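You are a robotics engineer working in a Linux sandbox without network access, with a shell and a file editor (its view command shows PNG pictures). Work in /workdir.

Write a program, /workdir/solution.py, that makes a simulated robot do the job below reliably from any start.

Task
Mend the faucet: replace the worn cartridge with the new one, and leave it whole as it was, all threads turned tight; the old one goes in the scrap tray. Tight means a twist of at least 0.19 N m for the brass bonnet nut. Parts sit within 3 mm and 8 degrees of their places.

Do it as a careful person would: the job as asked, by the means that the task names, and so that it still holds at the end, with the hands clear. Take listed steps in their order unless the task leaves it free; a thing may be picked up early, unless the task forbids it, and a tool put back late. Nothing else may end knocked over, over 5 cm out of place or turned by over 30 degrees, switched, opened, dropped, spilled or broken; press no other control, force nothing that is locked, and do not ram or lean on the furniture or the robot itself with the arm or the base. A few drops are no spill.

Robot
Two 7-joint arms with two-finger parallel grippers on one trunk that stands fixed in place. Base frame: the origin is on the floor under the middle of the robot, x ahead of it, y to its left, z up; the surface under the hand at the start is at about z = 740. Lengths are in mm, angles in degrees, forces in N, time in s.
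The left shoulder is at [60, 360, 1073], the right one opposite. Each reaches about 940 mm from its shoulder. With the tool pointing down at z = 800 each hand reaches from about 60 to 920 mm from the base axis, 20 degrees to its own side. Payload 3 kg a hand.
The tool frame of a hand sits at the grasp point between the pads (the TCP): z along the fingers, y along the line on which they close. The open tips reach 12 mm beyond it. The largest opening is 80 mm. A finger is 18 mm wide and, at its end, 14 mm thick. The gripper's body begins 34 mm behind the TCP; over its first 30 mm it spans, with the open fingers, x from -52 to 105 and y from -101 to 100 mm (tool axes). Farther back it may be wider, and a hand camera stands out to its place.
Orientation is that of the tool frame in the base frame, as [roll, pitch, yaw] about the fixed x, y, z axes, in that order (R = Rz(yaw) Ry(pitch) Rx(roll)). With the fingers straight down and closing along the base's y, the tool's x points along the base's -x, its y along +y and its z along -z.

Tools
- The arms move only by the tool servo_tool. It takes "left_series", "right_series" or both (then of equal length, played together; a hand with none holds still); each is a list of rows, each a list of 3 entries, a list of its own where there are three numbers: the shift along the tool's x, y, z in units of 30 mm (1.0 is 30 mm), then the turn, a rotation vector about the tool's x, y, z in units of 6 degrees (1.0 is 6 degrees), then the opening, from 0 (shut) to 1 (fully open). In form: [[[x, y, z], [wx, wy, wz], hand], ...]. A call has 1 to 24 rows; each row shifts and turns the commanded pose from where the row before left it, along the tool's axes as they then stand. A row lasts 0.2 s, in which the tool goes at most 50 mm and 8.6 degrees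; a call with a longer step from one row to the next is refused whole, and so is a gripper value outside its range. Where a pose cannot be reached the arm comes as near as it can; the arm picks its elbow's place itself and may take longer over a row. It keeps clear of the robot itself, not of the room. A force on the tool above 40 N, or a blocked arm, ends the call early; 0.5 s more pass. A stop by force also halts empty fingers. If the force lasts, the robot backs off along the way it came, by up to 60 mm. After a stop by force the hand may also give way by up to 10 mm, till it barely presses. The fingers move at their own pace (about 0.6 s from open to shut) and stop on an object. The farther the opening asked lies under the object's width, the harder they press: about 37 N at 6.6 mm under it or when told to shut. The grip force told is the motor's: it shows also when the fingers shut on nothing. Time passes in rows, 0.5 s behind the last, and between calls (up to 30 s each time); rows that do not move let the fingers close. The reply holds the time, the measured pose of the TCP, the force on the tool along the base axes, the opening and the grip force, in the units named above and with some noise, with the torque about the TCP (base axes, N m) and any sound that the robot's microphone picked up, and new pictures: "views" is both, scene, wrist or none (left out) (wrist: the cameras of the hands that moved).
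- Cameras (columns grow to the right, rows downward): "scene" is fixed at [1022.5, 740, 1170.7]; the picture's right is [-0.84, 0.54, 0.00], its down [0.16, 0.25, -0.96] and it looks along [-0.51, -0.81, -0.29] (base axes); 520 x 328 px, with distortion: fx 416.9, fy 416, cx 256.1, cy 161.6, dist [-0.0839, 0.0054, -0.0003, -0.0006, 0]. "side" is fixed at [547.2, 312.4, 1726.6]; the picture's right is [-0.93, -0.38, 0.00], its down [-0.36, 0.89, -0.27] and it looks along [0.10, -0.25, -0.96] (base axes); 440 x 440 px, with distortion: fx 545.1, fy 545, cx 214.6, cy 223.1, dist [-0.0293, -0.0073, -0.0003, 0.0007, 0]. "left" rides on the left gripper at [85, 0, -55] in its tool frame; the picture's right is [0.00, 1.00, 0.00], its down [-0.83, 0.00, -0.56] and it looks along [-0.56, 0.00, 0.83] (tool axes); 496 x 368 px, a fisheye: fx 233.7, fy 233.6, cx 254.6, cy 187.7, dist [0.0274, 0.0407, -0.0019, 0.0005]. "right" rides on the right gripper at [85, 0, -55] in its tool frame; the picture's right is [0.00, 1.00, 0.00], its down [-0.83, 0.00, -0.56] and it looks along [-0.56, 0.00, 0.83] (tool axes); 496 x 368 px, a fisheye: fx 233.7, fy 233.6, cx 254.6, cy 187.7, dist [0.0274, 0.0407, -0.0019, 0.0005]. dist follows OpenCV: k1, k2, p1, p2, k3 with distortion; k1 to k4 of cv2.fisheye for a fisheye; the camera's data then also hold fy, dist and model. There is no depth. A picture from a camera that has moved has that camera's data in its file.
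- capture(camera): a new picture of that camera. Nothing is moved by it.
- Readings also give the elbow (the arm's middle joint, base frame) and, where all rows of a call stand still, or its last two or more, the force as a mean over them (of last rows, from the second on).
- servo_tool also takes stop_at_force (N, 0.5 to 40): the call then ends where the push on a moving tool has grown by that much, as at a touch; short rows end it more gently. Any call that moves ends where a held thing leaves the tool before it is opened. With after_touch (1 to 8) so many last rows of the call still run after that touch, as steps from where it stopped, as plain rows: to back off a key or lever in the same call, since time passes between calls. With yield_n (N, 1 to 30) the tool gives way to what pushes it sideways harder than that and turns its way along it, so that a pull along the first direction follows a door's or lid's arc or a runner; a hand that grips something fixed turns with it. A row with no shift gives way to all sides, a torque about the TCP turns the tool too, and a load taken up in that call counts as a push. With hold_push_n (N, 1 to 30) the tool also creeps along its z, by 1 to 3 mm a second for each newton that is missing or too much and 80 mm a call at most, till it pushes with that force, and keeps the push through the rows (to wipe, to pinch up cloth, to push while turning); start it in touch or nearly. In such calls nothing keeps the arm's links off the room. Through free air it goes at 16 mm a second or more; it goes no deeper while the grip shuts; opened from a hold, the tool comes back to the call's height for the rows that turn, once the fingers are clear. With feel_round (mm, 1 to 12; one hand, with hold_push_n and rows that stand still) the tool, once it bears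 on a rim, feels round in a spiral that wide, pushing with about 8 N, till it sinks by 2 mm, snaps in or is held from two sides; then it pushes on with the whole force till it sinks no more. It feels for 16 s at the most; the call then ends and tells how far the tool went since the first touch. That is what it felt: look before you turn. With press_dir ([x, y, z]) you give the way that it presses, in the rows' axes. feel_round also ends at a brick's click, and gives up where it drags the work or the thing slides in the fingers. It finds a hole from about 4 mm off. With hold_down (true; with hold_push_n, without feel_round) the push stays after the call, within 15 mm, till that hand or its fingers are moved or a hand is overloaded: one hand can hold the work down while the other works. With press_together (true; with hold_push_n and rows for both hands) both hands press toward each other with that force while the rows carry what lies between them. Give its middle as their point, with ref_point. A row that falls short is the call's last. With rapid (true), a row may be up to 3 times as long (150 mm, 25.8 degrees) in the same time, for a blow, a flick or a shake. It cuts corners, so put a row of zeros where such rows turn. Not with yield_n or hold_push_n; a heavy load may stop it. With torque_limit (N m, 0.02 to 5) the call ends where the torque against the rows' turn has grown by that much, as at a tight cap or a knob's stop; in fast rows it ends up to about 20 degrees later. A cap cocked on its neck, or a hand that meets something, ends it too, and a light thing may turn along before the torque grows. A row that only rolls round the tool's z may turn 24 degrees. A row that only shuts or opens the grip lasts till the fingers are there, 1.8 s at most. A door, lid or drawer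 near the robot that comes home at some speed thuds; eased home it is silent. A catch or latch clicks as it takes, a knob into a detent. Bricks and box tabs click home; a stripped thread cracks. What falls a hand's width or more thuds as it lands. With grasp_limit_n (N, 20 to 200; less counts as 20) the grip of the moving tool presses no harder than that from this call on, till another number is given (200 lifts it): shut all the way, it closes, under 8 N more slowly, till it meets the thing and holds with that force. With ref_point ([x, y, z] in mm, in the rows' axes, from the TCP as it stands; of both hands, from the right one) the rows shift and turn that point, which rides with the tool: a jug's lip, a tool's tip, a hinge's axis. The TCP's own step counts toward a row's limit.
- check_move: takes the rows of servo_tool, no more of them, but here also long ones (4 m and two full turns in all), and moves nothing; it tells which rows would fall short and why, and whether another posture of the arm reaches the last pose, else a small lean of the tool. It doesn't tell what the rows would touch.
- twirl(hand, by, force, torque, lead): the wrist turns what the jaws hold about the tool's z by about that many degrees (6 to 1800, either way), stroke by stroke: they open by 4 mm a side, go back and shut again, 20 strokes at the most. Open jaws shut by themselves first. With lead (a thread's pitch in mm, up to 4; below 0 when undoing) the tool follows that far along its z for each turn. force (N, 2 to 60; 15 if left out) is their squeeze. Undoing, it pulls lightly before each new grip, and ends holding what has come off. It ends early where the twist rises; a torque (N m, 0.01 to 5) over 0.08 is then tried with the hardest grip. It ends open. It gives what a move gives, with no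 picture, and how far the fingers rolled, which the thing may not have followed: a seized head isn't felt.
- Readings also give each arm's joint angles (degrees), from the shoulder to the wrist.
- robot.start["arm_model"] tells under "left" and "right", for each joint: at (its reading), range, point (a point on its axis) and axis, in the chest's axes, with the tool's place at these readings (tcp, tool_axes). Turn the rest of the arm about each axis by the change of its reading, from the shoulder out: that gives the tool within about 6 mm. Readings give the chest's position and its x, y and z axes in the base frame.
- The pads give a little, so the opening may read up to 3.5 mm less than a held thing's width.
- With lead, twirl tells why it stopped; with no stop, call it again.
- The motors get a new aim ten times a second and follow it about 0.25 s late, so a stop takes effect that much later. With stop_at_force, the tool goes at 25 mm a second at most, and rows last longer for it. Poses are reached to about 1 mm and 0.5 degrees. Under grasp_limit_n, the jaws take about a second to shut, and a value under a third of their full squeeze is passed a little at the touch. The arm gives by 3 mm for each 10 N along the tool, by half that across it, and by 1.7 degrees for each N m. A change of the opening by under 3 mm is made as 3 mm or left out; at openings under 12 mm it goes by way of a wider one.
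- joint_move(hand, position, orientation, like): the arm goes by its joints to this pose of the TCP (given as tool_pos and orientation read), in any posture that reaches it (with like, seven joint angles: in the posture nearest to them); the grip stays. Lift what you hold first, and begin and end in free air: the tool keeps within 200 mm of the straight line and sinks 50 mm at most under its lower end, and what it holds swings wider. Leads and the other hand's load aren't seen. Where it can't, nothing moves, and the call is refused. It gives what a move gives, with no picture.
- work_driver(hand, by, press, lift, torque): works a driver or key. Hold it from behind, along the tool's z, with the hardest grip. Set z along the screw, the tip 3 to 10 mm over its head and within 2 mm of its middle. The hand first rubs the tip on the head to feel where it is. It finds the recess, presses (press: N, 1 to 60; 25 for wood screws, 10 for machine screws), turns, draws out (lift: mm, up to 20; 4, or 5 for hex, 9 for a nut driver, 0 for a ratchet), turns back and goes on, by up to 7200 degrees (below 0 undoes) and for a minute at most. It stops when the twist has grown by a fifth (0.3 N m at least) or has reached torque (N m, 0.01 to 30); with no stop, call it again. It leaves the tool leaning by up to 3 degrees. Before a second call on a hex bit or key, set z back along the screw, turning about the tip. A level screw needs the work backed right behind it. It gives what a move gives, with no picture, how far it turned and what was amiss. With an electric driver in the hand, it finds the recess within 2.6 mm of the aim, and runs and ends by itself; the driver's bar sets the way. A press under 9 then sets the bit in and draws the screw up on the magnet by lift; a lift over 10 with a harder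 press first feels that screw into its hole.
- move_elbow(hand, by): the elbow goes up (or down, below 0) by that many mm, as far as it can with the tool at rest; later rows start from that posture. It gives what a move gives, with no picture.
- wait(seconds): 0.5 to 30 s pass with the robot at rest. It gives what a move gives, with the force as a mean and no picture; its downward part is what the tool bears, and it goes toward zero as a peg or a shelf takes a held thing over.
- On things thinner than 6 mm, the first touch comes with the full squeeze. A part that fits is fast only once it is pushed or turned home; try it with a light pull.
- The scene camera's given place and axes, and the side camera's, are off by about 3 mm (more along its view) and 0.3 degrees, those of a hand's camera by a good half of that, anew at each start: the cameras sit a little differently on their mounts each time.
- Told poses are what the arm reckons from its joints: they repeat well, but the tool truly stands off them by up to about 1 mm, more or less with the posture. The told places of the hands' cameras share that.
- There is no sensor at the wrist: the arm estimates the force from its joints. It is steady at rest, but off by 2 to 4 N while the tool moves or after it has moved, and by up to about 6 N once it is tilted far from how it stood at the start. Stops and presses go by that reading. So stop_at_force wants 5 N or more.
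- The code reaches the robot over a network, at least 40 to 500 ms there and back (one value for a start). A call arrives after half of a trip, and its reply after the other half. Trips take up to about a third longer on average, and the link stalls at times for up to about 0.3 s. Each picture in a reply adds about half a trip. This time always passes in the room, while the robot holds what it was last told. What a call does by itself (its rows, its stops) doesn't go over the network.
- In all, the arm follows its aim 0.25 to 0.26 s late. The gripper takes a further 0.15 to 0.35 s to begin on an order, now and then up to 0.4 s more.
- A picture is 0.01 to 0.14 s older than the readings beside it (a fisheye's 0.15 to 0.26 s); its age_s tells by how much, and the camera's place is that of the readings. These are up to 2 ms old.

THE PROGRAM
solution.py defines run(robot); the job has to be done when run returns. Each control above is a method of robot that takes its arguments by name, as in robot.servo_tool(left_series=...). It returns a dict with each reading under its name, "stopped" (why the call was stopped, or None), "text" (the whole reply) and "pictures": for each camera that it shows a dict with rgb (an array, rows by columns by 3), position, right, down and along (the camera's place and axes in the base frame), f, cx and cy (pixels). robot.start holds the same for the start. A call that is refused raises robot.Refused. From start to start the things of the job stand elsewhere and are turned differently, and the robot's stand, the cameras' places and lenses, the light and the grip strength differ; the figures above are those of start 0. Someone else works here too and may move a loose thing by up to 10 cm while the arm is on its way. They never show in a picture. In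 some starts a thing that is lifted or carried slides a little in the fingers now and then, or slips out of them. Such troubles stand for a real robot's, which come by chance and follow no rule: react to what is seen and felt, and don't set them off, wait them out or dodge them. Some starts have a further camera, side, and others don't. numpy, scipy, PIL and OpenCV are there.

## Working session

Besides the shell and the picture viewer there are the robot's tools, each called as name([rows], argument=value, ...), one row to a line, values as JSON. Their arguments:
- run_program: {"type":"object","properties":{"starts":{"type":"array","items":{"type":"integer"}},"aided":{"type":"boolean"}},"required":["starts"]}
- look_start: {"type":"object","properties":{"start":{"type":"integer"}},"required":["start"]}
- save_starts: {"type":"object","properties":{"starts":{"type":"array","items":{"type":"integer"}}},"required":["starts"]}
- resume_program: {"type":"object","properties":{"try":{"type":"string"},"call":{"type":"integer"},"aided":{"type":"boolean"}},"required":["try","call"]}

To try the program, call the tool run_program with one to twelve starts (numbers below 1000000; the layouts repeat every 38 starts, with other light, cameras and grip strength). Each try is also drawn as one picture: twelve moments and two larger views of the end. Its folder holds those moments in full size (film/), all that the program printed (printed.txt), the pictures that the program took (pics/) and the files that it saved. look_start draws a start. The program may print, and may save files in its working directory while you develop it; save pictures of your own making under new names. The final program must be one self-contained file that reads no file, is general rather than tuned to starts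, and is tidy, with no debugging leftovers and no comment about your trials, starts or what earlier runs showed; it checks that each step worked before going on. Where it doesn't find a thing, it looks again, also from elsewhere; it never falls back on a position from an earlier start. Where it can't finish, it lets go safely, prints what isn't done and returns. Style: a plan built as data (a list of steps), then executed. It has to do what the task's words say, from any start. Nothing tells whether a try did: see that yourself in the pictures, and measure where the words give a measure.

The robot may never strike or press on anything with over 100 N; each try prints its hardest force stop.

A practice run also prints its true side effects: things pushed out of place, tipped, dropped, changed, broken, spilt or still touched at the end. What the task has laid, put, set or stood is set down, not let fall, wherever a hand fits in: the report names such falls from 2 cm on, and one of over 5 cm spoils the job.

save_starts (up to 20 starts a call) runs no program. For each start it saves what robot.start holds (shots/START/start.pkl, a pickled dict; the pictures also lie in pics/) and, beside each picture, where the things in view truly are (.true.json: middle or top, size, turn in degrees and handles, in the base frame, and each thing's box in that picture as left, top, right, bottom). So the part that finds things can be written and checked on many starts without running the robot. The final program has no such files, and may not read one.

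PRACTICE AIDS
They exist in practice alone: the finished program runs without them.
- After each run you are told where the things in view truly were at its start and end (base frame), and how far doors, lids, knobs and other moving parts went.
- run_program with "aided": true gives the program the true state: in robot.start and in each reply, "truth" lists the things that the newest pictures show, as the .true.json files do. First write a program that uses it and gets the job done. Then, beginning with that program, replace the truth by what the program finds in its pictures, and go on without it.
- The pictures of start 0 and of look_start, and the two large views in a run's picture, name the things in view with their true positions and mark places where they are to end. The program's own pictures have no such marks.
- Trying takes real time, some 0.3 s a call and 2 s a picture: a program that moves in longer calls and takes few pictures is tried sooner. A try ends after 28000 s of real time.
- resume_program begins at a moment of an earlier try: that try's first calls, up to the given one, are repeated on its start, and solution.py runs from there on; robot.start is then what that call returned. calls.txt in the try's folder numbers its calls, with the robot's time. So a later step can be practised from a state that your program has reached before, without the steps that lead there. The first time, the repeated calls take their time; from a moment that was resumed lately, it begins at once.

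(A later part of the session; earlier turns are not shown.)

View /workdir/view/c1.png

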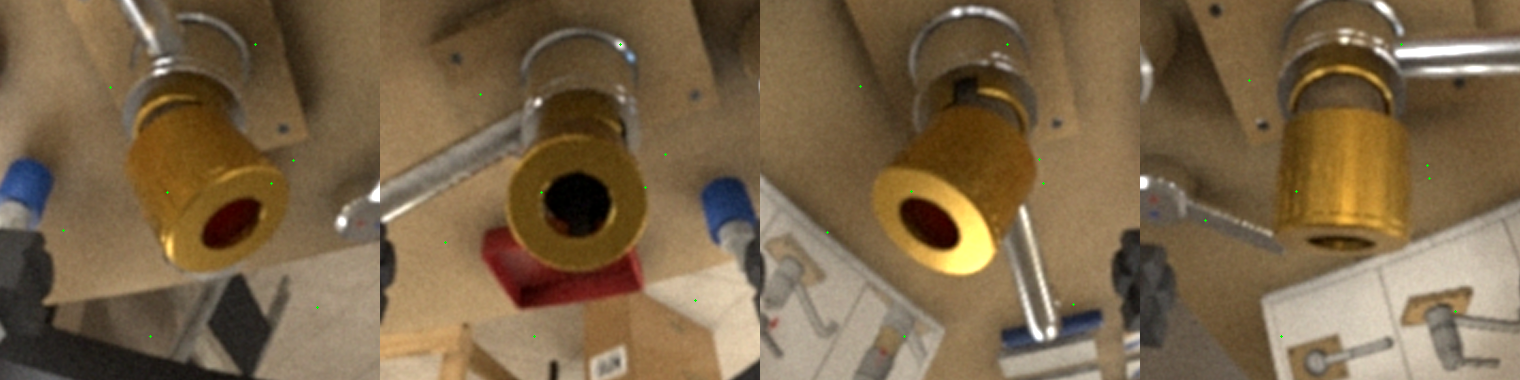

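```bash
cd /workdir; ls; wc -l dev/core.py; sed -n 1,420p dev/core.py
```

```text
__pycache__
cal0.npy
cam.py
crops.py
dev
e1.py
hist.py
layouts.py
lib.py
mont.py
pics
runs
shots
solution.py
start0
summ.py
t1.py
t10.py
t11.py
t12.py
t13.py
t14.py
t15.py
t16.py
t17.py
t18.py
t19.py
t2.py
t20.py
t21.py
t22.py
t23.py
t24.py
t25.py
t26.py
t27.py
t28.py
t29.py
t3.py
t30.py
t31.py
t32.py
t33.py
t34.py
t35.py
t36.py
t37.py
t38.py
t39.py
t4.py
t40.py
t41.py
t42.py
t43.py
t44.py
t45.py
t46.py
t47.py
t48.py
t49.py
t5.py
t50.py
t51.py
t52.py
t53.py
t54.py
t55.py
t56.py
t57.py
t58.py
t59.py
t6.py
t60.py
t61.py
t62.py
t7.py
t8.py
t9.py
tools_dump.py
tr.sh
view
1652 dev/core.py
"""Mends the faucet: strips it, swaps the cartridge and builds it up again.

One arm does the work and its hand camera does the seeing. Lengths are in mm and angles in
degrees. A hand's heading is the bearing along which its camera looks; a part's yaw equals
the spout's bearing when the part sits in the faucet.
"""
from collections import namedtuple
from copy import copy
from functools import lru_cache
from itertools import combinations, product

import cv2
import numpy as np
from scipy.ndimage import map_coordinates
from scipy.optimize import least_squares, minimize
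from scipy.spatial.transform import Rotation

BENCH_Z, TRAY_Z, PLATE_Z, MOUTH_Z = 740.0, 744.0, 757.0, 820.0
GUARD_Z = 835.0  # under this height the hand feels its way
TRAVEL_Z = 935.0  # a hand with its load clears the faucet
HIGH_Z = 1050.0  # a hand clears the leaflet
IDLE_Z = 1280.0  # the other hand passes under it
CRAMPED = 580.0  # nearer to the shoulder than this, a turning wrist swings the elbow far out
WRIST = 207.0  # how far it is behind the TCP
WRIST_PLAY = 140.0  # how far it may turn from the middle of its range
STEEP = 25.0  # a hand that leans more than this comes straight down, not along its fingers
UP = np.array([0.0, 0.0, 1.0])
UPRIGHT = 0.985  # the cosine of the most that a standing part may seem to tilt
STILL = [0, 0, 0], [0, 0, 0]  # a row's shift and turn
CAMERA_POSE = "position", "right", "down", "along"

# Rounded boxes in the tool frame that go on toward the wrist: from x, to x, half y, rounding, lower end.
FINGERS = [(-8, 8, 13, 1, 12), (-8, 8, 24, 3, -6)]  # when shut
BODY = [(-9, 9, 91, 10, -34), (-15, 15, 91, 10, -48), (-22, 22, 91, 10, -72), (0, 0, 50, 52, -100),
        (-50, -30, 14, 4, -43), (30, 55, 4, 4, -78), (55, 80, 4, 4, -68), (78, 108, 14, 4, -48)]
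HULL = (-32, 85, 81, 20, -34)  # round the body and its camera, with room to spare

# A tint is log(red / green) and log(green / blue); a colour is a range of each.
GREY = np.array([0.11, 0.14])  # the tint that the gripper's body is given in every camera
RED = (0.55, 9), (-9, 0.7)
BLUE = (-9, -0.05), (-9, -0.1)
BRASS = (0, 0.6), (0.65, 9)
CHROME = (-0.3, 0.35), (-0.3, 0.45)
BROWN = (0, 0.55), (0.1, 0.75)
WOOD = (0.1, 0.38), (0.27, 0.55)

Part = namedtuple("Part", [
    "name", "radius", "height", "colour",
    "seat", "entry",  # the height of its foot when it is home, and where it meets its guide
    "slack", "push",  # how far over its seat it may rest, and the force that takes it home
    "grip", "width",  # where the jaws take it, over its foot, and their gap there
    "jaw_step", "skew",  # the turn from one way of gripping it to the next, and how far the jaws may be off it
    "waists",  # where else they may take it when it has fallen over
    "rights",  # the tilt from which it falls back onto its foot
    "profile",  # (radius, height) of the corners of its section
    "rims",  # (radius, height, first, last angle from the camera's side) of the edges that show upright
    "sides",  # (radius, from, to height) of the walls that show beside the jaws
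    "skin"])  # (radius, height) at which its colour shows

LEVER = Part("lever", 23, 42, CHROME, seat=861, entry=876, slack=6, push=12, grip=21, width=44.7, jaw_step=180, skew=16,
             waists=(6, 2.5), rights=40, profile=((5, 0), (22.5, 0), (22.5, 24), (17.8, 28), (0, 28), (0, 15), (5, 15)),
             rims=((17.8, 28, 0, 180), (22.5, 24, 0, 180), (22.5, 0, 0, 65)), sides=((22.5, 1, 12),), skin=(13, 28))
DOME = Part("dome", 28, 48, CHROME, seat=810, entry=854, slack=8, push=26, grip=38, width=54.8, jaw_step=15, skew=0,
            waists=(31, 15), rights=33,
            profile=((27, 0), (28, 0), (28, 44.5), (24.8, 48), (13.5, 48), (13.5, 45), (26, 45)),
            rims=((13.5, 48, 0, 180), (24.8, 48, 0, 180), (28, 44.5, 0, 180), (28, 0, 0, 65)),
            sides=((28, 1, 28),), skin=(19, 48))
NUT = Part("nut", 25, 42, BRASS, seat=812, entry=840, slack=7.5, push=0, grip=32, width=47.6, jaw_step=15, skew=0,
           waists=(27, 14), rights=33,
           profile=((20.5, 0), (24.8, 0), (24.8, 39), (23.7, 41), (12.5, 41), (12.5, 37), (20.5, 37)),
           rims=((12.5, 41, 0, 180), (23.7, 41, 0, 180), (24.8, 0, 0, 65)), sides=((24.8, 1, 22),), skin=(18, 41))
RING = Part("ring", 17, 9, RED, seat=840, entry=851, slack=4, push=0, grip=14.5, width=32.7, jaw_step=15, skew=0,
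            waists=(6.5, 2), rights=60, profile=((12, 0), (17, 0), (17, 8.3), (12, 8.3)),
            rims=((12, 8.3, 0, 180), (17, 8.3, 0, 180), (17, 0, 0, 65), (12, 0, 115, 180)), sides=(), skin=(14.5, 8.3))
NEW = Part("new cartridge", 20, 74, BLUE, seat=802, entry=820, slack=11, push=26, grip=64, width=9, jaw_step=90,
           skew=40, waists=(30, 14), rights=19,
           profile=((0, 0), (17.3, 0), (17.3, 38), (11.8, 38), (11.8, 48.5), (5.3, 48.5), (5.3, 74), (0, 74)),
           rims=((17.3, 0.5, 0, 65), (17.3, 38, 0, 110), (11.8, 48.5, 0, 90), (11.8, 38, 0, 65)),
           sides=((17.3, 1, 38), (11.8, 40, 48)), skin=(17.3, 28))
WORN = NEW._replace(name="worn cartridge", colour=BROWN)

TRAY_HALF, TRAY_HEIGHT, PLATE_HALF = np.array([55.0, 42.5]), 25.0, np.array([70.0, 50.0])
SPOUT_RADIUS, HANDLE_LENGTH = 10.0, 92.0
# The middle lines of the spout and of the lever's handle.
SPOUT = np.array([[30, 0, 788], [88, 0, 806], [148, 0, 821], [163, 0, 822], [178, 0, 811], [184, 0, 790]])
HANDLE = np.linspace([22, 0, 20.7], [90, 0, 35.4], 18)
DOTS = {"red": (1.6, 7, 28.1), "blue": (1.6, -7, 28.1)}  # on the lever's cap
SCREWS = [(u, v, PLATE_Z) for u in (-57, 57) for v in (-37, 37)]

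# The share of a part's outline that has to show: to be worth a look, to be worth a grasp when nothing
# better is seen, to count at its known place, and to count anywhere.
GLIMPSED, LIKELY, FOUND, SURE = 0.2, 0.24, 0.33, 0.53
# N m: what a loose nut may read, what has to show for a tight one, and what only the thread's end bears.
FREE_TWIST, TIGHT, FULL_TWIST = 0.11, 0.26, 0.85
FIRM_PUSH = 35.0  # N

Place = namedtuple("Place", "foot yaw")
Pose = namedtuple("Pose", "middle axes")  # of a part that may lie any way
# How a part sits in the jaws: its foot from the TCP, the lean at which it is upright, its yaw from the heading.
Hold = namedtuple("Hold", "part offset pitch yaw width")
# How a fallen part hangs in the jaws: its pose in the tool frame, and the lean and height at which it is let down.
Catch = namedtuple("Catch", "part pose lean height width")


class Mishap(Exception):
    """A step went wrong and may be tried again."""


class Unseen(Mishap):
    """A whole search came to nothing."""


# ---------------------------------------------------------------- geometry

def wrap(angle):
    return (angle + 180.0) % 360.0 - 180.0


def along(angle):
    """Level unit vectors with these bearings."""
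    angle = np.radians(angle)
    return np.stack([np.cos(angle), np.sin(angle), np.zeros_like(angle)], -1)


def bearing(vector):
    return np.degrees(np.arctan2(vector[..., 1], vector[..., 0]))


def span(vector):
    """Length as seen from above."""
    return np.hypot(vector[..., 0], vector[..., 1])


def unit(vector):
    return vector / (np.linalg.norm(vector, axis=-1, keepdims=True) + 1e-9)


def at_height(point, z):
    return np.array([point[0], point[1], z], float)


def upright_axes(yaw, lean=0.0):
    """Axes turned by yaw, with the lower end swung toward that bearing by lean."""
    yaw, lean = np.broadcast_arrays(yaw, np.radians(lean))
    ahead, cos, sin = along(yaw), np.cos(lean)[..., None], np.sin(lean)[..., None]
    return np.stack([ahead * cos + UP * sin, along(yaw + 90), UP * cos - ahead * sin], -1)


def tool_axes(heading, lean=0.0):
    return upright_axes(heading, lean) * [-1, 1, -1]


def way_up(heading, lean):
    """How a hand in this posture goes when it rises by one millimetre."""
    back = upright_axes(heading, lean * (np.abs(lean) < STEEP))[..., 2]
    return back / back[..., 2:]


def middle_height(part):
    return max(z for _, z in part.profile) / 2


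def standing(part, place):
    return Pose(place.foot + middle_height(part) * UP, upright_axes(place.yaw))


def extent(part, height, tilt):
    """How far the part, tilted so, reaches under the point at that height on its axis."""
    (radius, z), tilt = np.transpose(part.profile), np.radians(tilt)[..., None]
    return (radius * np.abs(np.sin(tilt)) + (height - z) * np.cos(tilt)).max(-1)


def hand_extent(lean):
    """How high the TCP has to stay over the bench, for the finger tips and for the gripper's body."""
    sin, cos = np.abs(np.sin(np.radians(lean))), np.cos(np.radians(lean))
    return np.maximum(12 * cos + 9 * sin + 1.5, np.where(lean > 0, 98, 53) * sin - 45 * cos + 9)


def in_batches(function, *arrays, size=8000):
    results = [function(*(a[at:at + size] for a in arrays)) for at in range(0, len(arrays[0]), size)]
    return np.concatenate(results) if results else np.zeros(0, bool)


def placed(points, place):
    """Points of a thing's own frame in the base frame."""
    return np.asarray(points, float) @ upright_axes(place.yaw).T + place.foot


def grid(centre, half, pitch):
    steps = np.arange(-(half // pitch), half // pitch + 1) * pitch
    x, y = np.meshgrid(steps, steps)
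    return np.dstack([x, y, np.zeros_like(x)]) + centre


def circle(radius, z, count=16):
    return radius * along(np.arange(count) * 360 / count) + z * UP


def dotted(corners):
    """Points at most 8 mm apart on the line through these corners."""
    return np.concatenate([np.linspace(a, b, int(np.linalg.norm(b - a) / 8) + 1, endpoint=False)
                           for a, b in zip(corners, corners[1:])] + [corners[-1:]])


def rectangle(half, z, count=13):
    x, y = np.meshgrid(*np.linspace(-half, half, count).T)
    rim = np.pad(np.zeros((count - 2, count - 2), bool), 1, constant_values=True)
    return np.column_stack([x[rim], y[rim], np.full(rim.sum(), z)])


def inside(points, place, half):
    return (np.abs((points - place.foot) @ upright_axes(place.yaw))[..., :2] < half).all(-1)


# ---------------------------------------------------------------- pictures

def tint_of(rgb):
    return -np.diff(np.log(np.float32(rgb) + 4), axis=-1)


class Picture:
    """A camera's picture, freed of its colour cast by the pixels given as grey."""

    def __init__(self, data, grey, mount=np.zeros(6)):
        self.rgb = data["rgb"]
        self.focal = np.array([data["f"], data.get("fy", data["f"])])
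        self.centre = np.array([data["cx"], data["cy"]])
        self.dist = np.array(data.get("dist", np.zeros(5)), float)
        self.fisheye = data.get("model") == "fisheye"
        place, *axes = (np.array(data[name], float) for name in CAMERA_POSE)
        u, _, vt = np.linalg.svd(axes)
        self.told = place, u @ vt
        self.remount(mount)

        smooth = cv2.GaussianBlur(self.rgb.astype(np.float32), (0, 0), 0.7)
        self.tint = tint_of(smooth) + np.float32(GREY - np.median(tint_of(grey), (0, 1)))
        self.features = {"red": self.tint[..., 0], "blue": -self.tint.sum(2), "grey": -self.tint[..., 1]}

        # Edge directions as doubled angles, so that dark-to-light and light-to-dark agree.
        level = cv2.GaussianBlur(smooth.mean(2), (0, 0), 3)[..., None] + 25
        slope = (cv2.Sobel(smooth, -1, 1, 0) + 1j * cv2.Sobel(smooth, -1, 0, 1)) / (8 * level)
        edges = (slope ** 2).sum(2)
        edges /= cv2.dilate(np.abs(edges), np.ones((3, 3))) + 0.025 ** 2
        self.edges = np.dstack([edges.real, edges.imag]).astype(np.float32)

        # The part of a hand camera's picture that the gripper leaves free.
        x, y = np.moveaxis((np.dstack(np.indices(self.rgb.shape[:2])[::-1]) - self.centre) / self.focal, 2, 0)
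        fingers = (y > 0.22) & (np.abs(x) > 0.3) & (np.abs(x) < 0.31 + 1.4 * y)
        self.clear = np.float32((np.hypot(x, y) < 1.15) & (y < 0.52) & ~fingers)

    def remount(self, mount):
        """Corrects the told pose of the camera by a shift and a turn in its own axes."""
        place, axes = self.told
        self.place = place + mount[:3] @ axes
        self.axes = Rotation.from_rotvec(mount[3:], degrees=True).as_matrix() @ axes

    def fisheye_radius(self, angle):
        return angle * np.polyval([*self.dist[3::-1], 1], angle * angle)

    def project(self, points):
        q = (np.asarray(points, float) - self.place) @ self.axes.T
        if self.fisheye:
            r = span(q) + 1e-9
            scale = self.fisheye_radius(np.minimum(np.arctan2(r, q[..., 2]), 1.5)) / r
            return q[..., :2] * scale[..., None] * self.focal + self.centre
        flat = np.clip(q[..., :2] / np.maximum(q[..., 2:], 1e-3), -1.2, 1.2)
        scale = np.polyval([self.dist[1], self.dist[0], 1], span(flat) ** 2)
        return flat * scale[..., None] * self.focal + self.centre

    def rays(self, pixels):
        flat = (pixels - self.centre) / self.focal
        radius, table = span(flat) + 1e-9, np.linspace(0, 1.5, 300)
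        angle = np.interp(radius, self.fisheye_radius(table), table)
        return np.column_stack([flat * (np.sin(angle) / radius)[:, None], np.cos(angle)]) @ self.axes

    def sample(self, image, points):
        """The image's values at a two-dimensional array of points."""
        return cv2.remap(np.asarray(image, np.float32), self.project(points).astype(np.float32), None, cv2.INTER_CUBIC)

    def shows(self, points):
        return self.sample(self.clear, points.reshape(-1, 1, 3)).reshape(points.shape[:-1]) > 0.9

    def edge_score(self, outline, feet, axes):
        """For each pose, the share of the outline that lies along edges of the picture."""
        points, ahead = (feet[:, None] + ends @ np.swapaxes(axes, -1, -2) for ends in outline)
        way = (self.project(ahead) - self.project(points)) @ [1, 1j]
        return (self.sample(self.edges, points) @ [1, -1j] * -(way / (np.abs(way) + 1e-9)) ** 2).real.mean(1)


def has_colour(tint, colour):
    low, high = np.transpose(colour)
    return ((tint > low) & (tint < high)).all(-1)


def outline(part, distance=85.0, spacing=6.0):
    """Short pieces of the part's visible edges, for a camera that far off toward +x."""
    points, ways = [], []
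    for radius, z, first, last in part.rims:
        angles = np.outer([1, -1], np.arange(first + spacing / 2, last, spacing)).ravel()
        points.append(radius * along(angles) + z * UP)
        ways.append(along(angles + 90))
    for (radius, low, high), sign in product(part.sides, (1, -1)):
        heights = np.arange(low, high, spacing / 3)[:, None]
        points.append(radius * along(sign * np.degrees(np.arccos(radius / max(distance, radius)))) + heights * UP)
        ways.append(np.ones_like(heights) * UP)
    points = np.concatenate(points)
    return points, points + 0.1 * np.concatenate(ways)


def polish(score, starts):
    """Climbs from each start to the top of score; gives the highest top and where it is."""
    tops = [minimize(lambda x: -score(x[None])[0], start, method="Nelder-Mead",
                     options={"initial_simplex": start + 0.6 * np.eye(len(start) + 1, len(start), -1),
                              "xatol": 0.03, "fatol": 2e-3}) for start in starts]
    best = min(tops, key=lambda top: top.fun)
    return -best.fun, best.x


def distinct_best(scores, points, apart, count):
    """The indices of the best scores whose points lie apart."""
    for _ in range(count):
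        best = scores.argmax()
        scores = np.where(np.linalg.norm(points - points[best], axis=1) < apart, -1, scores)
        yield best


def find_standing(picture, part, feet):
    """The score and the foot of the part standing upright near one of these feet."""
    def facing(feet):
        return upright_axes(bearing(picture.place - feet))

    def coloured(feet):
        skin = part.skin[0] * along(np.array([-50.0, -25, 0, 25, 50])) + part.skin[1] * UP
        tint = picture.sample(picture.tint, feet[:, None] + skin @ np.swapaxes(facing(feet), 1, 2))
        return has_colour(np.median(tint, 1), part.colour) & tint.any(2).all(1)

    feet = feet.reshape(-1, 3)
    feet = feet[in_batches(coloured, feet)]
    if not len(feet):
        return 0.0, None
    rough, tops = outline(part, spacing=15.0), []
    scores = in_batches(lambda some: picture.edge_score(rough, some, facing(some)), feet)
    for foot in feet[list(distinct_best(scores, feet, 1.2, 6))]:
        fine, axes = outline(part, span(picture.place - foot)), facing(foot)
        score, shift = polish(lambda xy: picture.edge_score(fine, foot + xy @ np.eye(2, 3), axes), [np.zeros(2)])
        tops.append((score, foot + [*shift, 0]))
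    return max(tops, key=lambda top: top[0])


@lru_cache(None)
def silhouette(part, angle, spacing):
    """Short pieces of the edges, about the part's middle, that show from that far off its axis toward +x."""
    profile, middle = np.array(part.profile, float), middle_height(part) * UP
    eye, points, ways = middle + 240 * upright_axes(180.0, angle)[:, 2], [], []
    for (radius, z), (next_radius, next_z) in zip(profile, np.roll(profile, -1, 0)):
        angles = np.linspace(0, 360, round(2 * np.pi * radius / spacing), endpoint=False)
        points.append(radius * along(angles) + z * UP)
        ways.append(along(angles + 90))
        for sign in (1, -1) if next_radius == radius < eye[0] else ():
            heights = np.arange(z + spacing / 2, next_z, spacing)[:, None]
            points.append(radius * along(sign * np.degrees(np.arccos(radius / eye[0]))) + heights * UP)
            ways.append(np.ones_like(heights) * UP)
    points, ways = np.concatenate(points), np.concatenate(ways)
    sight = unit(eye - points)
    paths = np.float32(10 * (points[:, None] + sight[:, None] * np.arange(1.5, 80, 0.5)[:, None]))
    section = cv2.fillPoly(np.zeros((800, 300), np.uint8), [np.int32(10 * profile + [0, 5])], 1)
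    hidden = cv2.remap(cv2.erode(section, np.ones((5, 5))), span(paths), paths[..., 2] + 5, cv2.INTER_NEAREST).any(1)
    shown = ~hidden & (np.abs((sight * ways).sum(1)) < 0.85)
    return points[shown] - middle, points[shown] - middle + 0.1 * ways[shown]


def handle_scores(picture, middles, axes):
    """For each pose of the lever, the share of its handle that shows as a grey stripe."""
    line = middles[:, None] + (HANDLE[3:-1] - middle_height(LEVER) * UP) @ np.swapaxes(axes, 1, 2)
    across = unit(np.cross(line[:, -1] - line[:, 0], picture.place - middles))
    half = np.linalg.norm(np.einsum("ni,nij->nj", across, axes) * [0, 8, 4], axis=1)[:, None]

    def tinge(aside):
        return np.abs(picture.sample(picture.features["grey"], line + (aside * across)[:, None]) + 0.1)

    left, right = (tinge(side * (half + 3)) - tinge(side * (half - 3)) for side in (1, -1))
    return np.tanh(np.maximum(left + right + 2 * np.minimum(left, right), 0) / 0.4).mean(1)


def pose_scores(pictures, part, middles, axes, spacing, with_handle=False):
    """For each pose, the share of the part's edges that shows in the pictures which have it in view."""
    total, views, ups = 0, 0.5, axes[:, :, 2]
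    for picture in pictures:
        sight = unit(picture.place - middles)
        cos = (sight * ups).sum(1)
        ahead = unit(sight - cos[:, None] * ups)
        facing, angles = np.stack([ahead, np.cross(ups, ahead), ups], -1), np.round(np.degrees(np.arccos(cos)) / 5) * 5
        shown, scores = picture.shows(middles), np.zeros(len(middles))
        for angle in np.unique(angles[shown]):
            some = shown & (angles == angle)
            scores[some] = picture.edge_score(silhouette(part, angle, spacing), middles[some], facing[some])
        if with_handle:
            scores *= 0.5 + 0.7 * handle_scores(picture, middles, axes)
        total, views = total + scores * shown, views + shown
    return total / views


def find_lying(pictures, part, ground):
    """The score and the pose of the part that rests any way up near one of these points."""
    def coloured(ground):
        probes = ground[:, None] + circle(0.75 * part.radius, min(part.radius, part.height), 8)
        shares = [has_colour(p.sample(p.tint, probes), part.colour).mean(1) * p.shows(ground) for p in pictures]
        return np.max(shares, 0) > 0.45

    def posed(x):
        return middle + 2 * x[:, :3], start @ Rotation.from_rotvec(5 * x[:, 3:], degrees=True).as_matrix()

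    ground = ground[in_batches(coloured, ground)]
    if not len(ground):
        return 0.0, None
    on_side = product(range(0, 360, 15), (90, 109) if part.width < part.radius else (90,))
    yaws, tilts = np.array([(0, 0), (0, 180), *on_side], float).T
    middles = (ground[:, None] + extent(part, middle_height(part), tilts)[:, None] * UP).reshape(-1, 3)
    axes = np.tile(upright_axes(yaws, tilts), (len(ground), 1, 1))
    scores, tops = in_batches(lambda *poses: pose_scores(pictures, part, *poses, 7.0), middles, axes), []
```

```bash
cd /workdir; sed -n 420,860p dev/core.py
```

```text
    scores, tops = in_batches(lambda *poses: pose_scores(pictures, part, *poses, 7.0), middles, axes), []
    for best in distinct_best(scores, np.hstack([middles, 15 * axes[:, :, 2]]), 8, 10):
        middle, rolled = middles[best], axes[best] @ upright_axes(np.arange(0.0, 360.0, 2.0))
        fits = pose_scores(pictures, part, np.tile(middle, (len(rolled), 1)), rolled, 7.0, part is LEVER)
        start = rolled[fits.argmax()]
        score, x = polish(lambda x: pose_scores(pictures, part, *posed(x), 3.0, part is LEVER), [np.zeros(6)])
        tops.append((score, Pose(*(a[0] for a in posed(x[None])))))
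    return max(tops, key=lambda top: top[0])


def find_held(picture, hold, tcp, axes):
    """The score, the foot's offset from the TCP and the pitch of a part in the jaws."""
    level_axes, edges = axes * [-1, 1, -1], outline(hold.part)

    def offsets(x):
        return (x[:, :3] - hold.part.grip * UP) * [-1, -1, 1]

    def score(x):
        part_axes = level_axes @ upright_axes(0.0, -x[:, 3]) * [-1, -1, 1]
        feet = tcp + np.einsum("nij,nj->ni", part_axes, x[:, :3] - hold.part.grip * UP)
        sunk = np.abs(offsets(x)[:, 2] - hold.offset[2])
        return picture.edge_score(edges, feet, part_axes) - 0.02 * np.minimum(sunk, 2)

    tries = np.array(list(product(np.arange(-7, 7.1, 0.7), [0], np.arange(-7, 7.1, 0.7),
                                  hold.pitch + np.arange(-14, 14.1, 1.0))))
    best, x = polish(score, tries[np.argsort(-score(tries))[:4]])
    return best, offsets(x[None])[0], x[3]


def dot_scores(picture, foot, axes):
    """How well each whole degree of yaw fits the line between the lever's red and blue dots."""
    cap = foot + axes[:, 2] * DOTS["red"][2]
    red, blue = (find_mark(picture, colour, cap, 12) for colour in DOTS)
    if red is None or blue is None or abs(span(red - blue) - 14) > 2.5:
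        return np.zeros(360)
    return along(np.arange(360.0) + 90) @ (red - blue) / 14


def rib_scores(picture, foot, axes):
    """How well the new cartridge's rib stands out of its body for each whole degree of yaw."""
    rib = np.array(list(product([-2, 0, 2], [-19.2], [2, 8, 14, 20, 24])))
    points = rib @ np.swapaxes(upright_axes(np.arange(360.0)), 1, 2)
    eye = (picture.place - foot) @ axes
    sight = (points - eye) / (points[..., 2:] - eye[2])
    beside_body = np.all([span(eye + sight * (z - eye[2])) > 18.2 for z in range(0, 40, 2)], 0)
    blue = picture.sample(picture.features["blue"], foot + points @ axes.T)
    return (np.clip(blue / 0.4, -1, 1) * beside_body).sum(1) / (beside_body.sum(1) + 1)


def peak_yaw(scores):
    """The middle of the highest hump of scores given for 0, 1, ... 359 degrees."""
    best = np.argmax(sum(np.roll(scores, shift) for shift in range(-8, 9)))
    near = np.arange(best - 25, best + 26)
    weights = np.maximum(scores[near % 360] - (scores[best] + np.median(scores)) / 2, 0) + 1e-9
    return np.average(near, weights=weights)


def rough_tray(pictures):
    points = grid([550, 0, BENCH_Z + 15], 900, 6.0)
    votes = sum(cv2.blur(p.sample(p.tint[..., 0] > 0.7, points), (13, 13)) for p in pictures)
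    return at_height(points.reshape(-1, 3)[votes.argmax()], BENCH_Z)


def find_tray(pictures, centre, half, yaws=range(0, 180, 4)):
    """The score and the place of the red tray, at most half from centre."""
    pitch = 2.0
    points, near = grid(at_height(centre, BENCH_Z), half + 84, pitch), grid(np.zeros(3), 84, pitch)
    masks = [np.where(p.clear, has_colour(p.tint, RED), 0.4) for p in pictures]
    red = np.mean([np.minimum(*(p.sample(mask, points + z * UP) for z in (2, TRAY_HEIGHT - 2)))
                   for p, mask in zip(pictures, masks)], 0)
    tops = []
    for yaw in yaws:
        floor, border = (inside(near, Place(np.zeros(3), yaw), TRAY_HALF + margin) for margin in (0, 14))
        border &= ~floor
        match = cv2.GaussianBlur(cv2.filter2D(red, -1, floor / floor.sum() - border / border.sum()), (0, 0), 1)
        match[span(points - centre) > half] = 0
        tops.append((match.max(), Place(points.reshape(-1, 3)[match.argmax()], yaw)))
    return max(tops, key=lambda top: top[0])


def blobs(image, radius):
    """How far each pixel stands above a ring around it."""
    size = round(radius)
    ring = cv2.circle(np.zeros((2 * size + 1, 2 * size + 1), np.uint8), (size, size), size, 1)
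    image = cv2.GaussianBlur(image, (0, 0), radius / 5)
    return np.maximum(image - cv2.dilate(image, ring), 0)


def find_faucet(pictures, centre):
    """The score and the place of the faucet, by the dots on its lever and the screws in its plate."""
    pitch, small = 1.5, np.ones((3, 3))
    cap, plate = (grid(at_height(centre, z), 350, pitch) for z in (LEVER.seat + DOTS["red"][2], PLATE_Z))
    dots = [{colour: cv2.dilate(blobs(p.sample(p.features[colour], cap), 6 / pitch), small) for colour in DOTS}
            for p in pictures]
    screws = 0
    for picture in pictures:
        grey = picture.sample(picture.features["grey"], plate)
        on_plate = cv2.blur(grey, (15, 15)) < -0.3
        screws += cv2.dilate(np.minimum(blobs(grey, 7.5 / pitch), 0.08) * on_plate, np.ones((5, 5)))

    def shifted(image, point, yaw):
        x, y, _ = upright_axes(yaw) @ point / pitch
        return cv2.warpAffine(image, np.float32([[1, 0, -x], [0, 1, -y]]), image.shape[::-1])

    tops = []
    for yaw in np.arange(0.0, 360.0, 5.0):
        pairs = (np.minimum(*(shifted(seen[colour], DOTS[colour], yaw) for colour in DOTS)) for seen in dots)
        match = sum(cv2.dilate(np.minimum(pair, 0.12), small) for pair in pairs)
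        match = cv2.GaussianBlur(match * sum(np.sqrt(shifted(screws, screw, yaw)) for screw in SCREWS), (0, 0), 1)
        tops.append((match.max(), Place(at_height(cap.reshape(-1, 3)[match.argmax()], 0), yaw)))
    return max(tops, key=lambda top: top[0])


def find_mark(picture, colour, point, search):
    """Where a coloured dot or a grey screw shows near this point and at its height, or None."""
    pitch, size = 0.25, 7 if colour == "grey" else 5
    points = grid(point, search + 3 * size, pitch)
    feature = picture.sample(picture.features[colour], points)
    contrast = cv2.GaussianBlur(feature, (0, 0), size / 4 / pitch) - cv2.GaussianBlur(feature, (0, 0), size / 2 / pitch)
    near = span(points - point) < search
    strength = contrast[near].max()
    if strength < (0.03 if colour == "grey" else 0.045):
        return None
    mark = np.average(points[near], 0, np.maximum(contrast[near] - 0.8 * strength, 0))
    if colour == "grey" and picture.sample(picture.features[colour], mark + circle(8, 0, 32)[None]).max() > -0.27:
        return None
    return mark


def measure_faucet(pictures, rough):
    """The faucet's exact place and the camera's mount, from the marks seen all round."""
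    marks = [(colour, np.add(dot, LEVER.seat * UP)) for colour, dot in DOTS.items()]
    marks += [("grey", np.array(screw)) for screw in SCREWS]
    spread = np.array([2, 2, 2, 0.17, 0.17, 0.17, 10, 10, 5, 0.7, 0.5, 0.5])

    def faucet(x):
        return Place(rough.foot + [x[6], x[7], 0], rough.yaw + x[8])

    def where(x, colour, point):
        return placed(point + (colour != "grey") * x[9:], faucet(x))

    def misses(x):
        for picture in pictures:
            picture.remount(x[:6])
        return np.concatenate([(p.project(where(x, *mark)) - pixel) / 0.3 for p, mark, pixel in seen] + [x / spread])

    x = np.zeros(12)
    for search in (8, 3):
        seen = [(p, mark, find_mark(p, mark[0], where(x, *mark), search)) for p, mark in product(pictures, marks)]
        seen = [(p, mark, p.project(point)) for p, mark, point in seen if point is not None]
        x = least_squares(misses, x, loss="soft_l1").x
        close = np.linalg.norm(misses(x)[:-12].reshape(-1, 2), axis=1) < 4
    if close.sum() < 12 or close.mean() < 0.7:
        raise Mishap("the marks on the faucet don't agree")
    return faucet(x), x[:6]


def find_free_bench(pictures, centre):
    """A grid of points, the room of the bench's own colour around each, and how far each is inside the bench's edge."""
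    pitch = 3.0
    points = grid(at_height(centre, BENCH_Z), 420, pitch)
    near, (votes, views) = np.abs(span(points - centre) - 120) < 40, np.zeros((2, *points.shape[:2]))
    for picture in pictures:
        tint, seen = picture.sample(picture.tint, points), picture.sample(picture.clear, points) > 0.9
        wood = seen & near & has_colour(tint, WOOD)
        if wood.sum() > 100:
            votes += seen & (np.abs(tint - np.median(tint[wood], 0) - [0, 0.01]) < [0.08, 0.1]).all(2)
            views += seen
    patches = cv2.connectedComponents(cv2.medianBlur(np.uint8((votes > 0.6 * views) & (views > 1)), 5))[1]
    if not patches[near].any():
        raise Mishap("no free bench is to be seen")
    free = np.uint8(patches == np.bincount(patches[near & (patches > 0)]).argmax())

    def depth(mask):
        return cv2.distanceTransform(np.pad(mask, 1), cv2.DIST_L2, 5)[1:-1, 1:-1] * pitch

    bench = cv2.fillConvexPoly(np.zeros_like(free), cv2.convexHull(cv2.findNonZero(free)), 1)
    inland = depth(bench) - cv2.distanceTransform(1 - bench, cv2.DIST_L2, 5) * pitch
    return points[::4, ::4], depth(free)[::4, ::4], inland[::4, ::4]


def find_leaflet(pictures, centre):
    """A point of the leaflet's sloping face and its normal, from its print; None if there is none."""
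    sift, views, cloud = cv2.SIFT_create(contrastThreshold=0.015), [], [np.zeros((0, 3))]
    for picture in pictures:
        keys, looks = sift.detectAndCompute(cv2.cvtColor(picture.rgb, cv2.COLOR_RGB2GRAY), np.uint8(picture.clear))
        if len(keys) > 1:
            views.append((picture.place, picture.rays(cv2.KeyPoint_convert(keys)), looks))
    for (eye_a, rays_a, looks_a), (eye_b, rays_b, looks_b) in combinations(views, 2):
        pairs = [best for best, second in cv2.BFMatcher().knnMatch(looks_a, looks_b, 2)
                 if best.distance < 0.8 * second.distance]
        a, b = rays_a[[pair.queryIdx for pair in pairs]], rays_b[[pair.trainIdx for pair in pairs]]
        normal = np.cross(a, b)
        spread = (normal ** 2).sum(1) + 1e-12
        far_a, far_b = ((np.cross(eye_b - eye_a, ray) * normal).sum(1) / spread for ray in (b, a))
        on_a, on_b = eye_a + a * far_a[:, None], eye_b + b * far_b[:, None]
        meet = (spread > 0.02) & (np.linalg.norm(on_a - on_b, axis=1) < 3)
        cloud.append(on_a[meet & (np.minimum(far_a, far_b) > 50)])
    cloud = np.concatenate(cloud)
    away = span(cloud - centre)
    cloud = cloud[(cloud[:, 2] > BENCH_Z + 30) & (cloud[:, 2] < HIGH_Z) & (away > 100) & (away < 480)]
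    if len(cloud) < 20:
        return None
    a, b, c = cloud[np.random.default_rng(0).integers(len(cloud), size=(3, 2000))]
    normals = np.cross(b - a, c - a)
    normals /= np.linalg.norm(normals, axis=1, keepdims=True) + 1e-9
    on_face = np.abs(np.einsum("tpi,ti->tp", cloud - a[:, None], normals)) < 4
    face = cloud[on_face[np.argmax(on_face.sum(1) * (np.abs(np.abs(normals[:, 2]) - 0.5) < 0.2))]]
    if len(face) < 20:
        return None
    normal = np.linalg.svd(face - face.mean(0), full_matrices=False)[2][2]
    return face.mean(0), normal * np.sign(normal[2])


# ---------------------------------------------------------------- the arm

class Arm:
    """Moves one hand to absolute poses: a position, a heading and a lean."""

    def __init__(self, robot, side):
        self.robot, self.side, self.reply = robot, side, robot.start
        self.sign = 1 if side == "left" else -1
        self.shoulder = np.add(robot.start["arm_model"][side]["point"][0], robot.start["chest position"])
        self.opening = float(self.reading("finger_gap"))
        self.aim_here()
        eye, *axes = (robot.start["pictures"][side][name] for name in CAMERA_POSE)
        self.camera = np.array([eye - self.pos, *axes]) @ self.reckoned[1]  # its pose in the tool frame
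        self.mount = np.zeros(6)
        self.body_views = []  # the gripper's body, as the camera's pictures showed it
        self.idle_twists = []  # what the arm reads as a twist when there is none

    def reading(self, name):
        return np.array(self.reply[f"{self.side}_{name}"], float)

    def measured(self):
        """The position and the axes of the tool."""
        axes = Rotation.from_euler("xyz", self.reading("orientation"), degrees=True).as_matrix()
        return self.reading("tool_pos"), axes

    def twist(self):
        return self.reading("torque")[2] - np.median(self.idle_twists[-80:])

    def measured_pose(self):
        pos, axes = self.measured()
        rough = bearing(pos - self.shoulder) + self.sign * self.reading("joint angles")[6]
        return np.array([*pos, rough + wrap(bearing(axes[:, 1]) - 90 - rough), np.degrees(np.arcsin(-axes[2, 0]))])

    def aim_at(self, pose):
        self.pos, self.heading, self.lean = pose[:3], *pose[3:]
        self.reckoned = self.pos, tool_axes(self.heading, self.lean)  # where the rows so far put the tool

    def aim_here(self):
        self.aim_at(self.measured_pose())
        self.reckoned = self.measured()

    def mid_heading(self, pos):
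        """The heading at which the wrist is in the middle of its range."""
        return bearing(pos - self.shoulder) - 45 * self.sign

    def wrist_turn(self, pos, heading):
        return wrap(heading - self.mid_heading(pos))

    def spare_reach(self, pos, axes=tool_axes(0.0)):
        wrist = np.einsum("...i,...ij->...j", pos - self.shoulder, axes) - [0, 0, WRIST]
        return 718 - np.hypot(span(wrist) - 88, wrist[..., 2])

    def nearest_reachable(self, pos, spare, axes=tool_axes(0.0)):
        pos = np.array(pos, float)
        while self.spare_reach(pos, axes) < spare:
            pos -= along(bearing(pos - self.shoulder))
        return pos

    def row_to(self, pose):
        pos, axes = self.reckoned
        self.aim_at(pose)
        spin = Rotation.from_matrix(axes.T @ self.reckoned[1]).as_rotvec(degrees=True)
        return [*np.round([(self.pos - pos) @ axes / 30, spin / 6], 6).tolist(), min(self.opening / 80, 1.0)]

    def servo(self, rows, **options):
        try:
            self.reply = self.robot.servo_tool(**{f"{self.side}_series": rows}, **options)
        except self.robot.Refused:
            self.aim_here()
            raise

    def move(self, pos=None, heading=None, lean=None, step=35.0, turn=7.5, rest=0, loaded=False, **options):
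        """Goes in rows of at most step mm and turn degrees; tells whether a stop that was asked for ended it.

        Half of what the tool ends off its aim is made up for in the next move, unless it is loaded.
        """
        start = np.array([*self.pos, self.heading, self.lean])
        way = np.array([*(self.pos if pos is None else pos), self.heading if heading is None else heading,
                        self.lean if lean is None else lean]) - start
        count = int(np.ceil(max(np.linalg.norm(way[:3]) / step, np.linalg.norm(way[3:]) / turn, 1)))
        poses = start + way * np.minimum(np.arange(1, count + rest + 1) / count, 1)[:, None]
        spare = min(8, *(self.spare_reach(end[:3], tool_axes(*end[3:])) - 0.5 for end in (start, start + way)))
        for pose in poses:  # a leaning hand that turns swings its wrist outward
            pose[:3] = self.nearest_reachable(pose[:3], spare, tool_axes(*pose[3:]))
        for some in np.split(poses, range(24, len(poses), 24)):
            self.servo([self.row_to(pose) for pose in some], **options)
            stopped = self.reply["stopped"] or "out of reach" * ("out of reach" in self.reply["text"])
            if stopped and "asked" not in stopped and not ("its limit" in stopped and "stop_at_force" in options):
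                if "blocked" in stopped:
                    self.lift_elbow()
                self.aim_here()
                raise Mishap(f"the arm was stopped ({stopped})")
            if stopped:
                self.aim_at(start + way * ((self.measured_pose() - start) @ way) / (way @ way + 1e-9))
                if "now the measured one" in stopped:
                    self.reckoned = self.measured()
                return True
        if not loaded:
            self.idle_twists.append(self.reading("torque")[2])
            (pos, axes), (true_pos, true_axes) = self.reckoned, self.measured()
            self.reckoned = (pos + true_pos) / 2, Rotation.from_matrix([axes, true_axes]).mean().as_matrix()
        return False

    def lift_elbow(self):
        """Undoes the elbow's drift to the side."""
        self.reply = self.robot.move_elbow(hand=self.side, by=200)

    def can_reach(self, pos, heading, lean):
        """Asks the robot whether the hand gets over this pose upright, leans there and comes down."""
        ghost, above = copy(self), at_height(pos, TRAVEL_Z)
        corners = np.array([[*self.pos, self.heading, self.lean], [*above, heading, 0], [*above, heading, lean],
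                            [*pos, heading, lean]])
        poses = np.concatenate([np.linspace(a, b, 7)[1:] for a, b in zip(corners, corners[1:])])
        reply = self.robot.check_move(**{f"{self.side}_series": [ghost.row_to(pose) for pose in poses]})
        return "short" not in reply["text"]

    def feel_round(self, push, width):
        """Presses straight down and feels round for a hole."""
        self.servo([[*STILL, self.opening / 80]] * 2, hold_push_n=push, feel_round=width,
                   press_dir=(-UP @ self.reckoned[1]).tolist())
        self.aim_at(np.array([*self.reading("tool_pos"), self.heading, self.lean]))

    def set_jaws(self, opening):
        """Opens or shuts the jaws, and tells their gap."""
        self.opening = opening
        for _ in range(3):
            self.servo([[*STILL, opening / 80]])
            if not self.reply["stopped"]:
                break
            self.reckoned = self.measured()
        return self.reading("finger_gap")

    def look(self):
        pos, axes = self.measured()
        data = self.robot.capture(camera=self.side)["pictures"][self.side]
        self.body_views.append(data["rgb"][-12:-4:2, 100:400:4])
        offset, *camera_axes = self.camera @ axes.T
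        data = {**data, **dict(zip(CAMERA_POSE, [pos + offset, *camera_axes]))}
        return Picture(data, np.concatenate(self.body_views), self.mount)


# ---------------------------------------------------------------- the bench

def jaw_opening(part):
    return part.width + min(1.5 * part.width, 23)


def hand_shape(opening, *others):
    """For each opening, the fingers' boxes and the others."""
    boxes = np.array([*FINGERS, *others], float)
    widening = np.outer(np.arange(len(boxes)) < len(FINGERS), [0, 0, 0.5, 0, 0])
    return boxes + np.reshape(opening, (-1, 1, 1)) * widening


def upright_shape(part):
    """The hand with an upright part between its open jaws."""
    handle = HANDLE_LENGTH - part.radius if part is LEVER else 0
    return hand_shape(jaw_opening(part), HULL, (-handle, handle, 0, part.radius, part.grip))


@lru_cache(None)
def surface(part):
    """Points all over the part, about its middle."""
    points = [circle(radius, z, 24) for radius, z in dotted(np.array([*part.profile, part.profile[0]]))[:-1]]
    points += [HANDLE + [0, y, z] for y, z in product((-8, 8), (-4, 4)) if part is LEVER]
    return np.concatenate(points) - middle_height(part) * UP


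def judge_grips(part, middles, axes):
    """For poses of a fallen part in the tool frame: its width, and the cost, lean and height of letting it down.

    It costs least where the part falls onto its foot, more where it comes to lie on its side.
    """
    points, leans = middles[:, None] + surface(part) @ np.swapaxes(axes, 1, 2), np.arange(-56.0, 41.0, 2.0)
    x, y, z = np.moveaxis(points, 2, 0)
    width = 2 * np.where((np.abs(x) < 11) & (z < 14), np.abs(y), 0).max(1)
    vertical = tool_axes(0.0, leans)[:, 2].T
    heights, tilts = -(points @ vertical).min(1), np.degrees(np.arccos(np.clip(axes[:, :, 2] @ vertical, -1, 1)))
    costs = np.where(tilts < part.rights, np.maximum(tilts - part.rights / 3, 0) / 3, 25 + np.abs(tilts - 85) / 3)
    costs += heights + middles @ vertical - extent(part, middle_height(part), tilts) + np.abs(leans) / 40
    costs[(heights < hand_extent(leans)) | (z.min(1) < -30)[:, None] | (width > 76)[:, None]] = np.inf
    each, best = np.arange(len(costs)), costs.argmin(1)
    return np.column_stack([width, costs[each, best], leans[best], heights[each, best]])


def top_points(part):
    """The top of a part, as points in its own frame."""
    if part.width < part.radius:
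        return np.concatenate([circle(part.radius, 38), circle(12, 49), circle(6.5, part.height)])
    handle = np.linspace([30, 0, part.height], [HANDLE_LENGTH, 0, part.height], 8 if part is LEVER else 0)
    return np.concatenate([circle(part.radius, part.height), circle(part.radius / 2, part.height, 4),
                           handle + [0, 8, 0], handle - [0, 8, 0]])


class Bench:
    """Knows what stands where, and chooses hand poses that keep clear of it."""

    def __init__(self, arm, faucet, tray, pictures):
        self.arm, self.faucet, self.tray = arm, faucet, tray
        self.spots, self.room, self.inland = find_free_bench(pictures, faucet.foot)
        self.leaflet = find_leaflet(pictures, faucet.foot)
        self.places = {part: self.seat(part) for part in (LEVER, DOME, NUT, RING, WORN)}
        self.failed = []  # the headings of grasps that came to nothing

    def seat(self, part):
        return Place(at_height(self.faucet.foot, part.seat), self.faucet.yaw)

    def on_faucet(self, part):
        return part in self.places and span(self.places[part].foot - self.faucet.foot) < 15

    def in_tray(self, part):
        return part in self.places and inside(self.places[part].foot, self.tray, TRAY_HALF)

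    def level(self, points):
        """The points on the bench, the tray's floor or the faucet's plate under these."""
        on_plate, in_tray = inside(points, self.faucet, PLATE_HALF), inside(points, self.tray, TRAY_HALF)
        z = np.select([on_plate, in_tray], [PLATE_Z, TRAY_Z], BENCH_Z)
        return points * [1, 1, 0] + z[..., None] * UP

    def read_map(self, values, points):
        """What a map of the bench says at these points."""
        x, y, _ = np.moveaxis(points - self.spots[0, 0], -1, 0) / span(self.spots[0, 1] - self.spots[0, 0])
        return map_coordinates(values, [y, x], order=1, mode="nearest")

    def ground(self, part, centre, half, pitch, but=()):
        """Points around centre on which the part could rest."""
        points = self.level(grid(centre, half, pitch))
```

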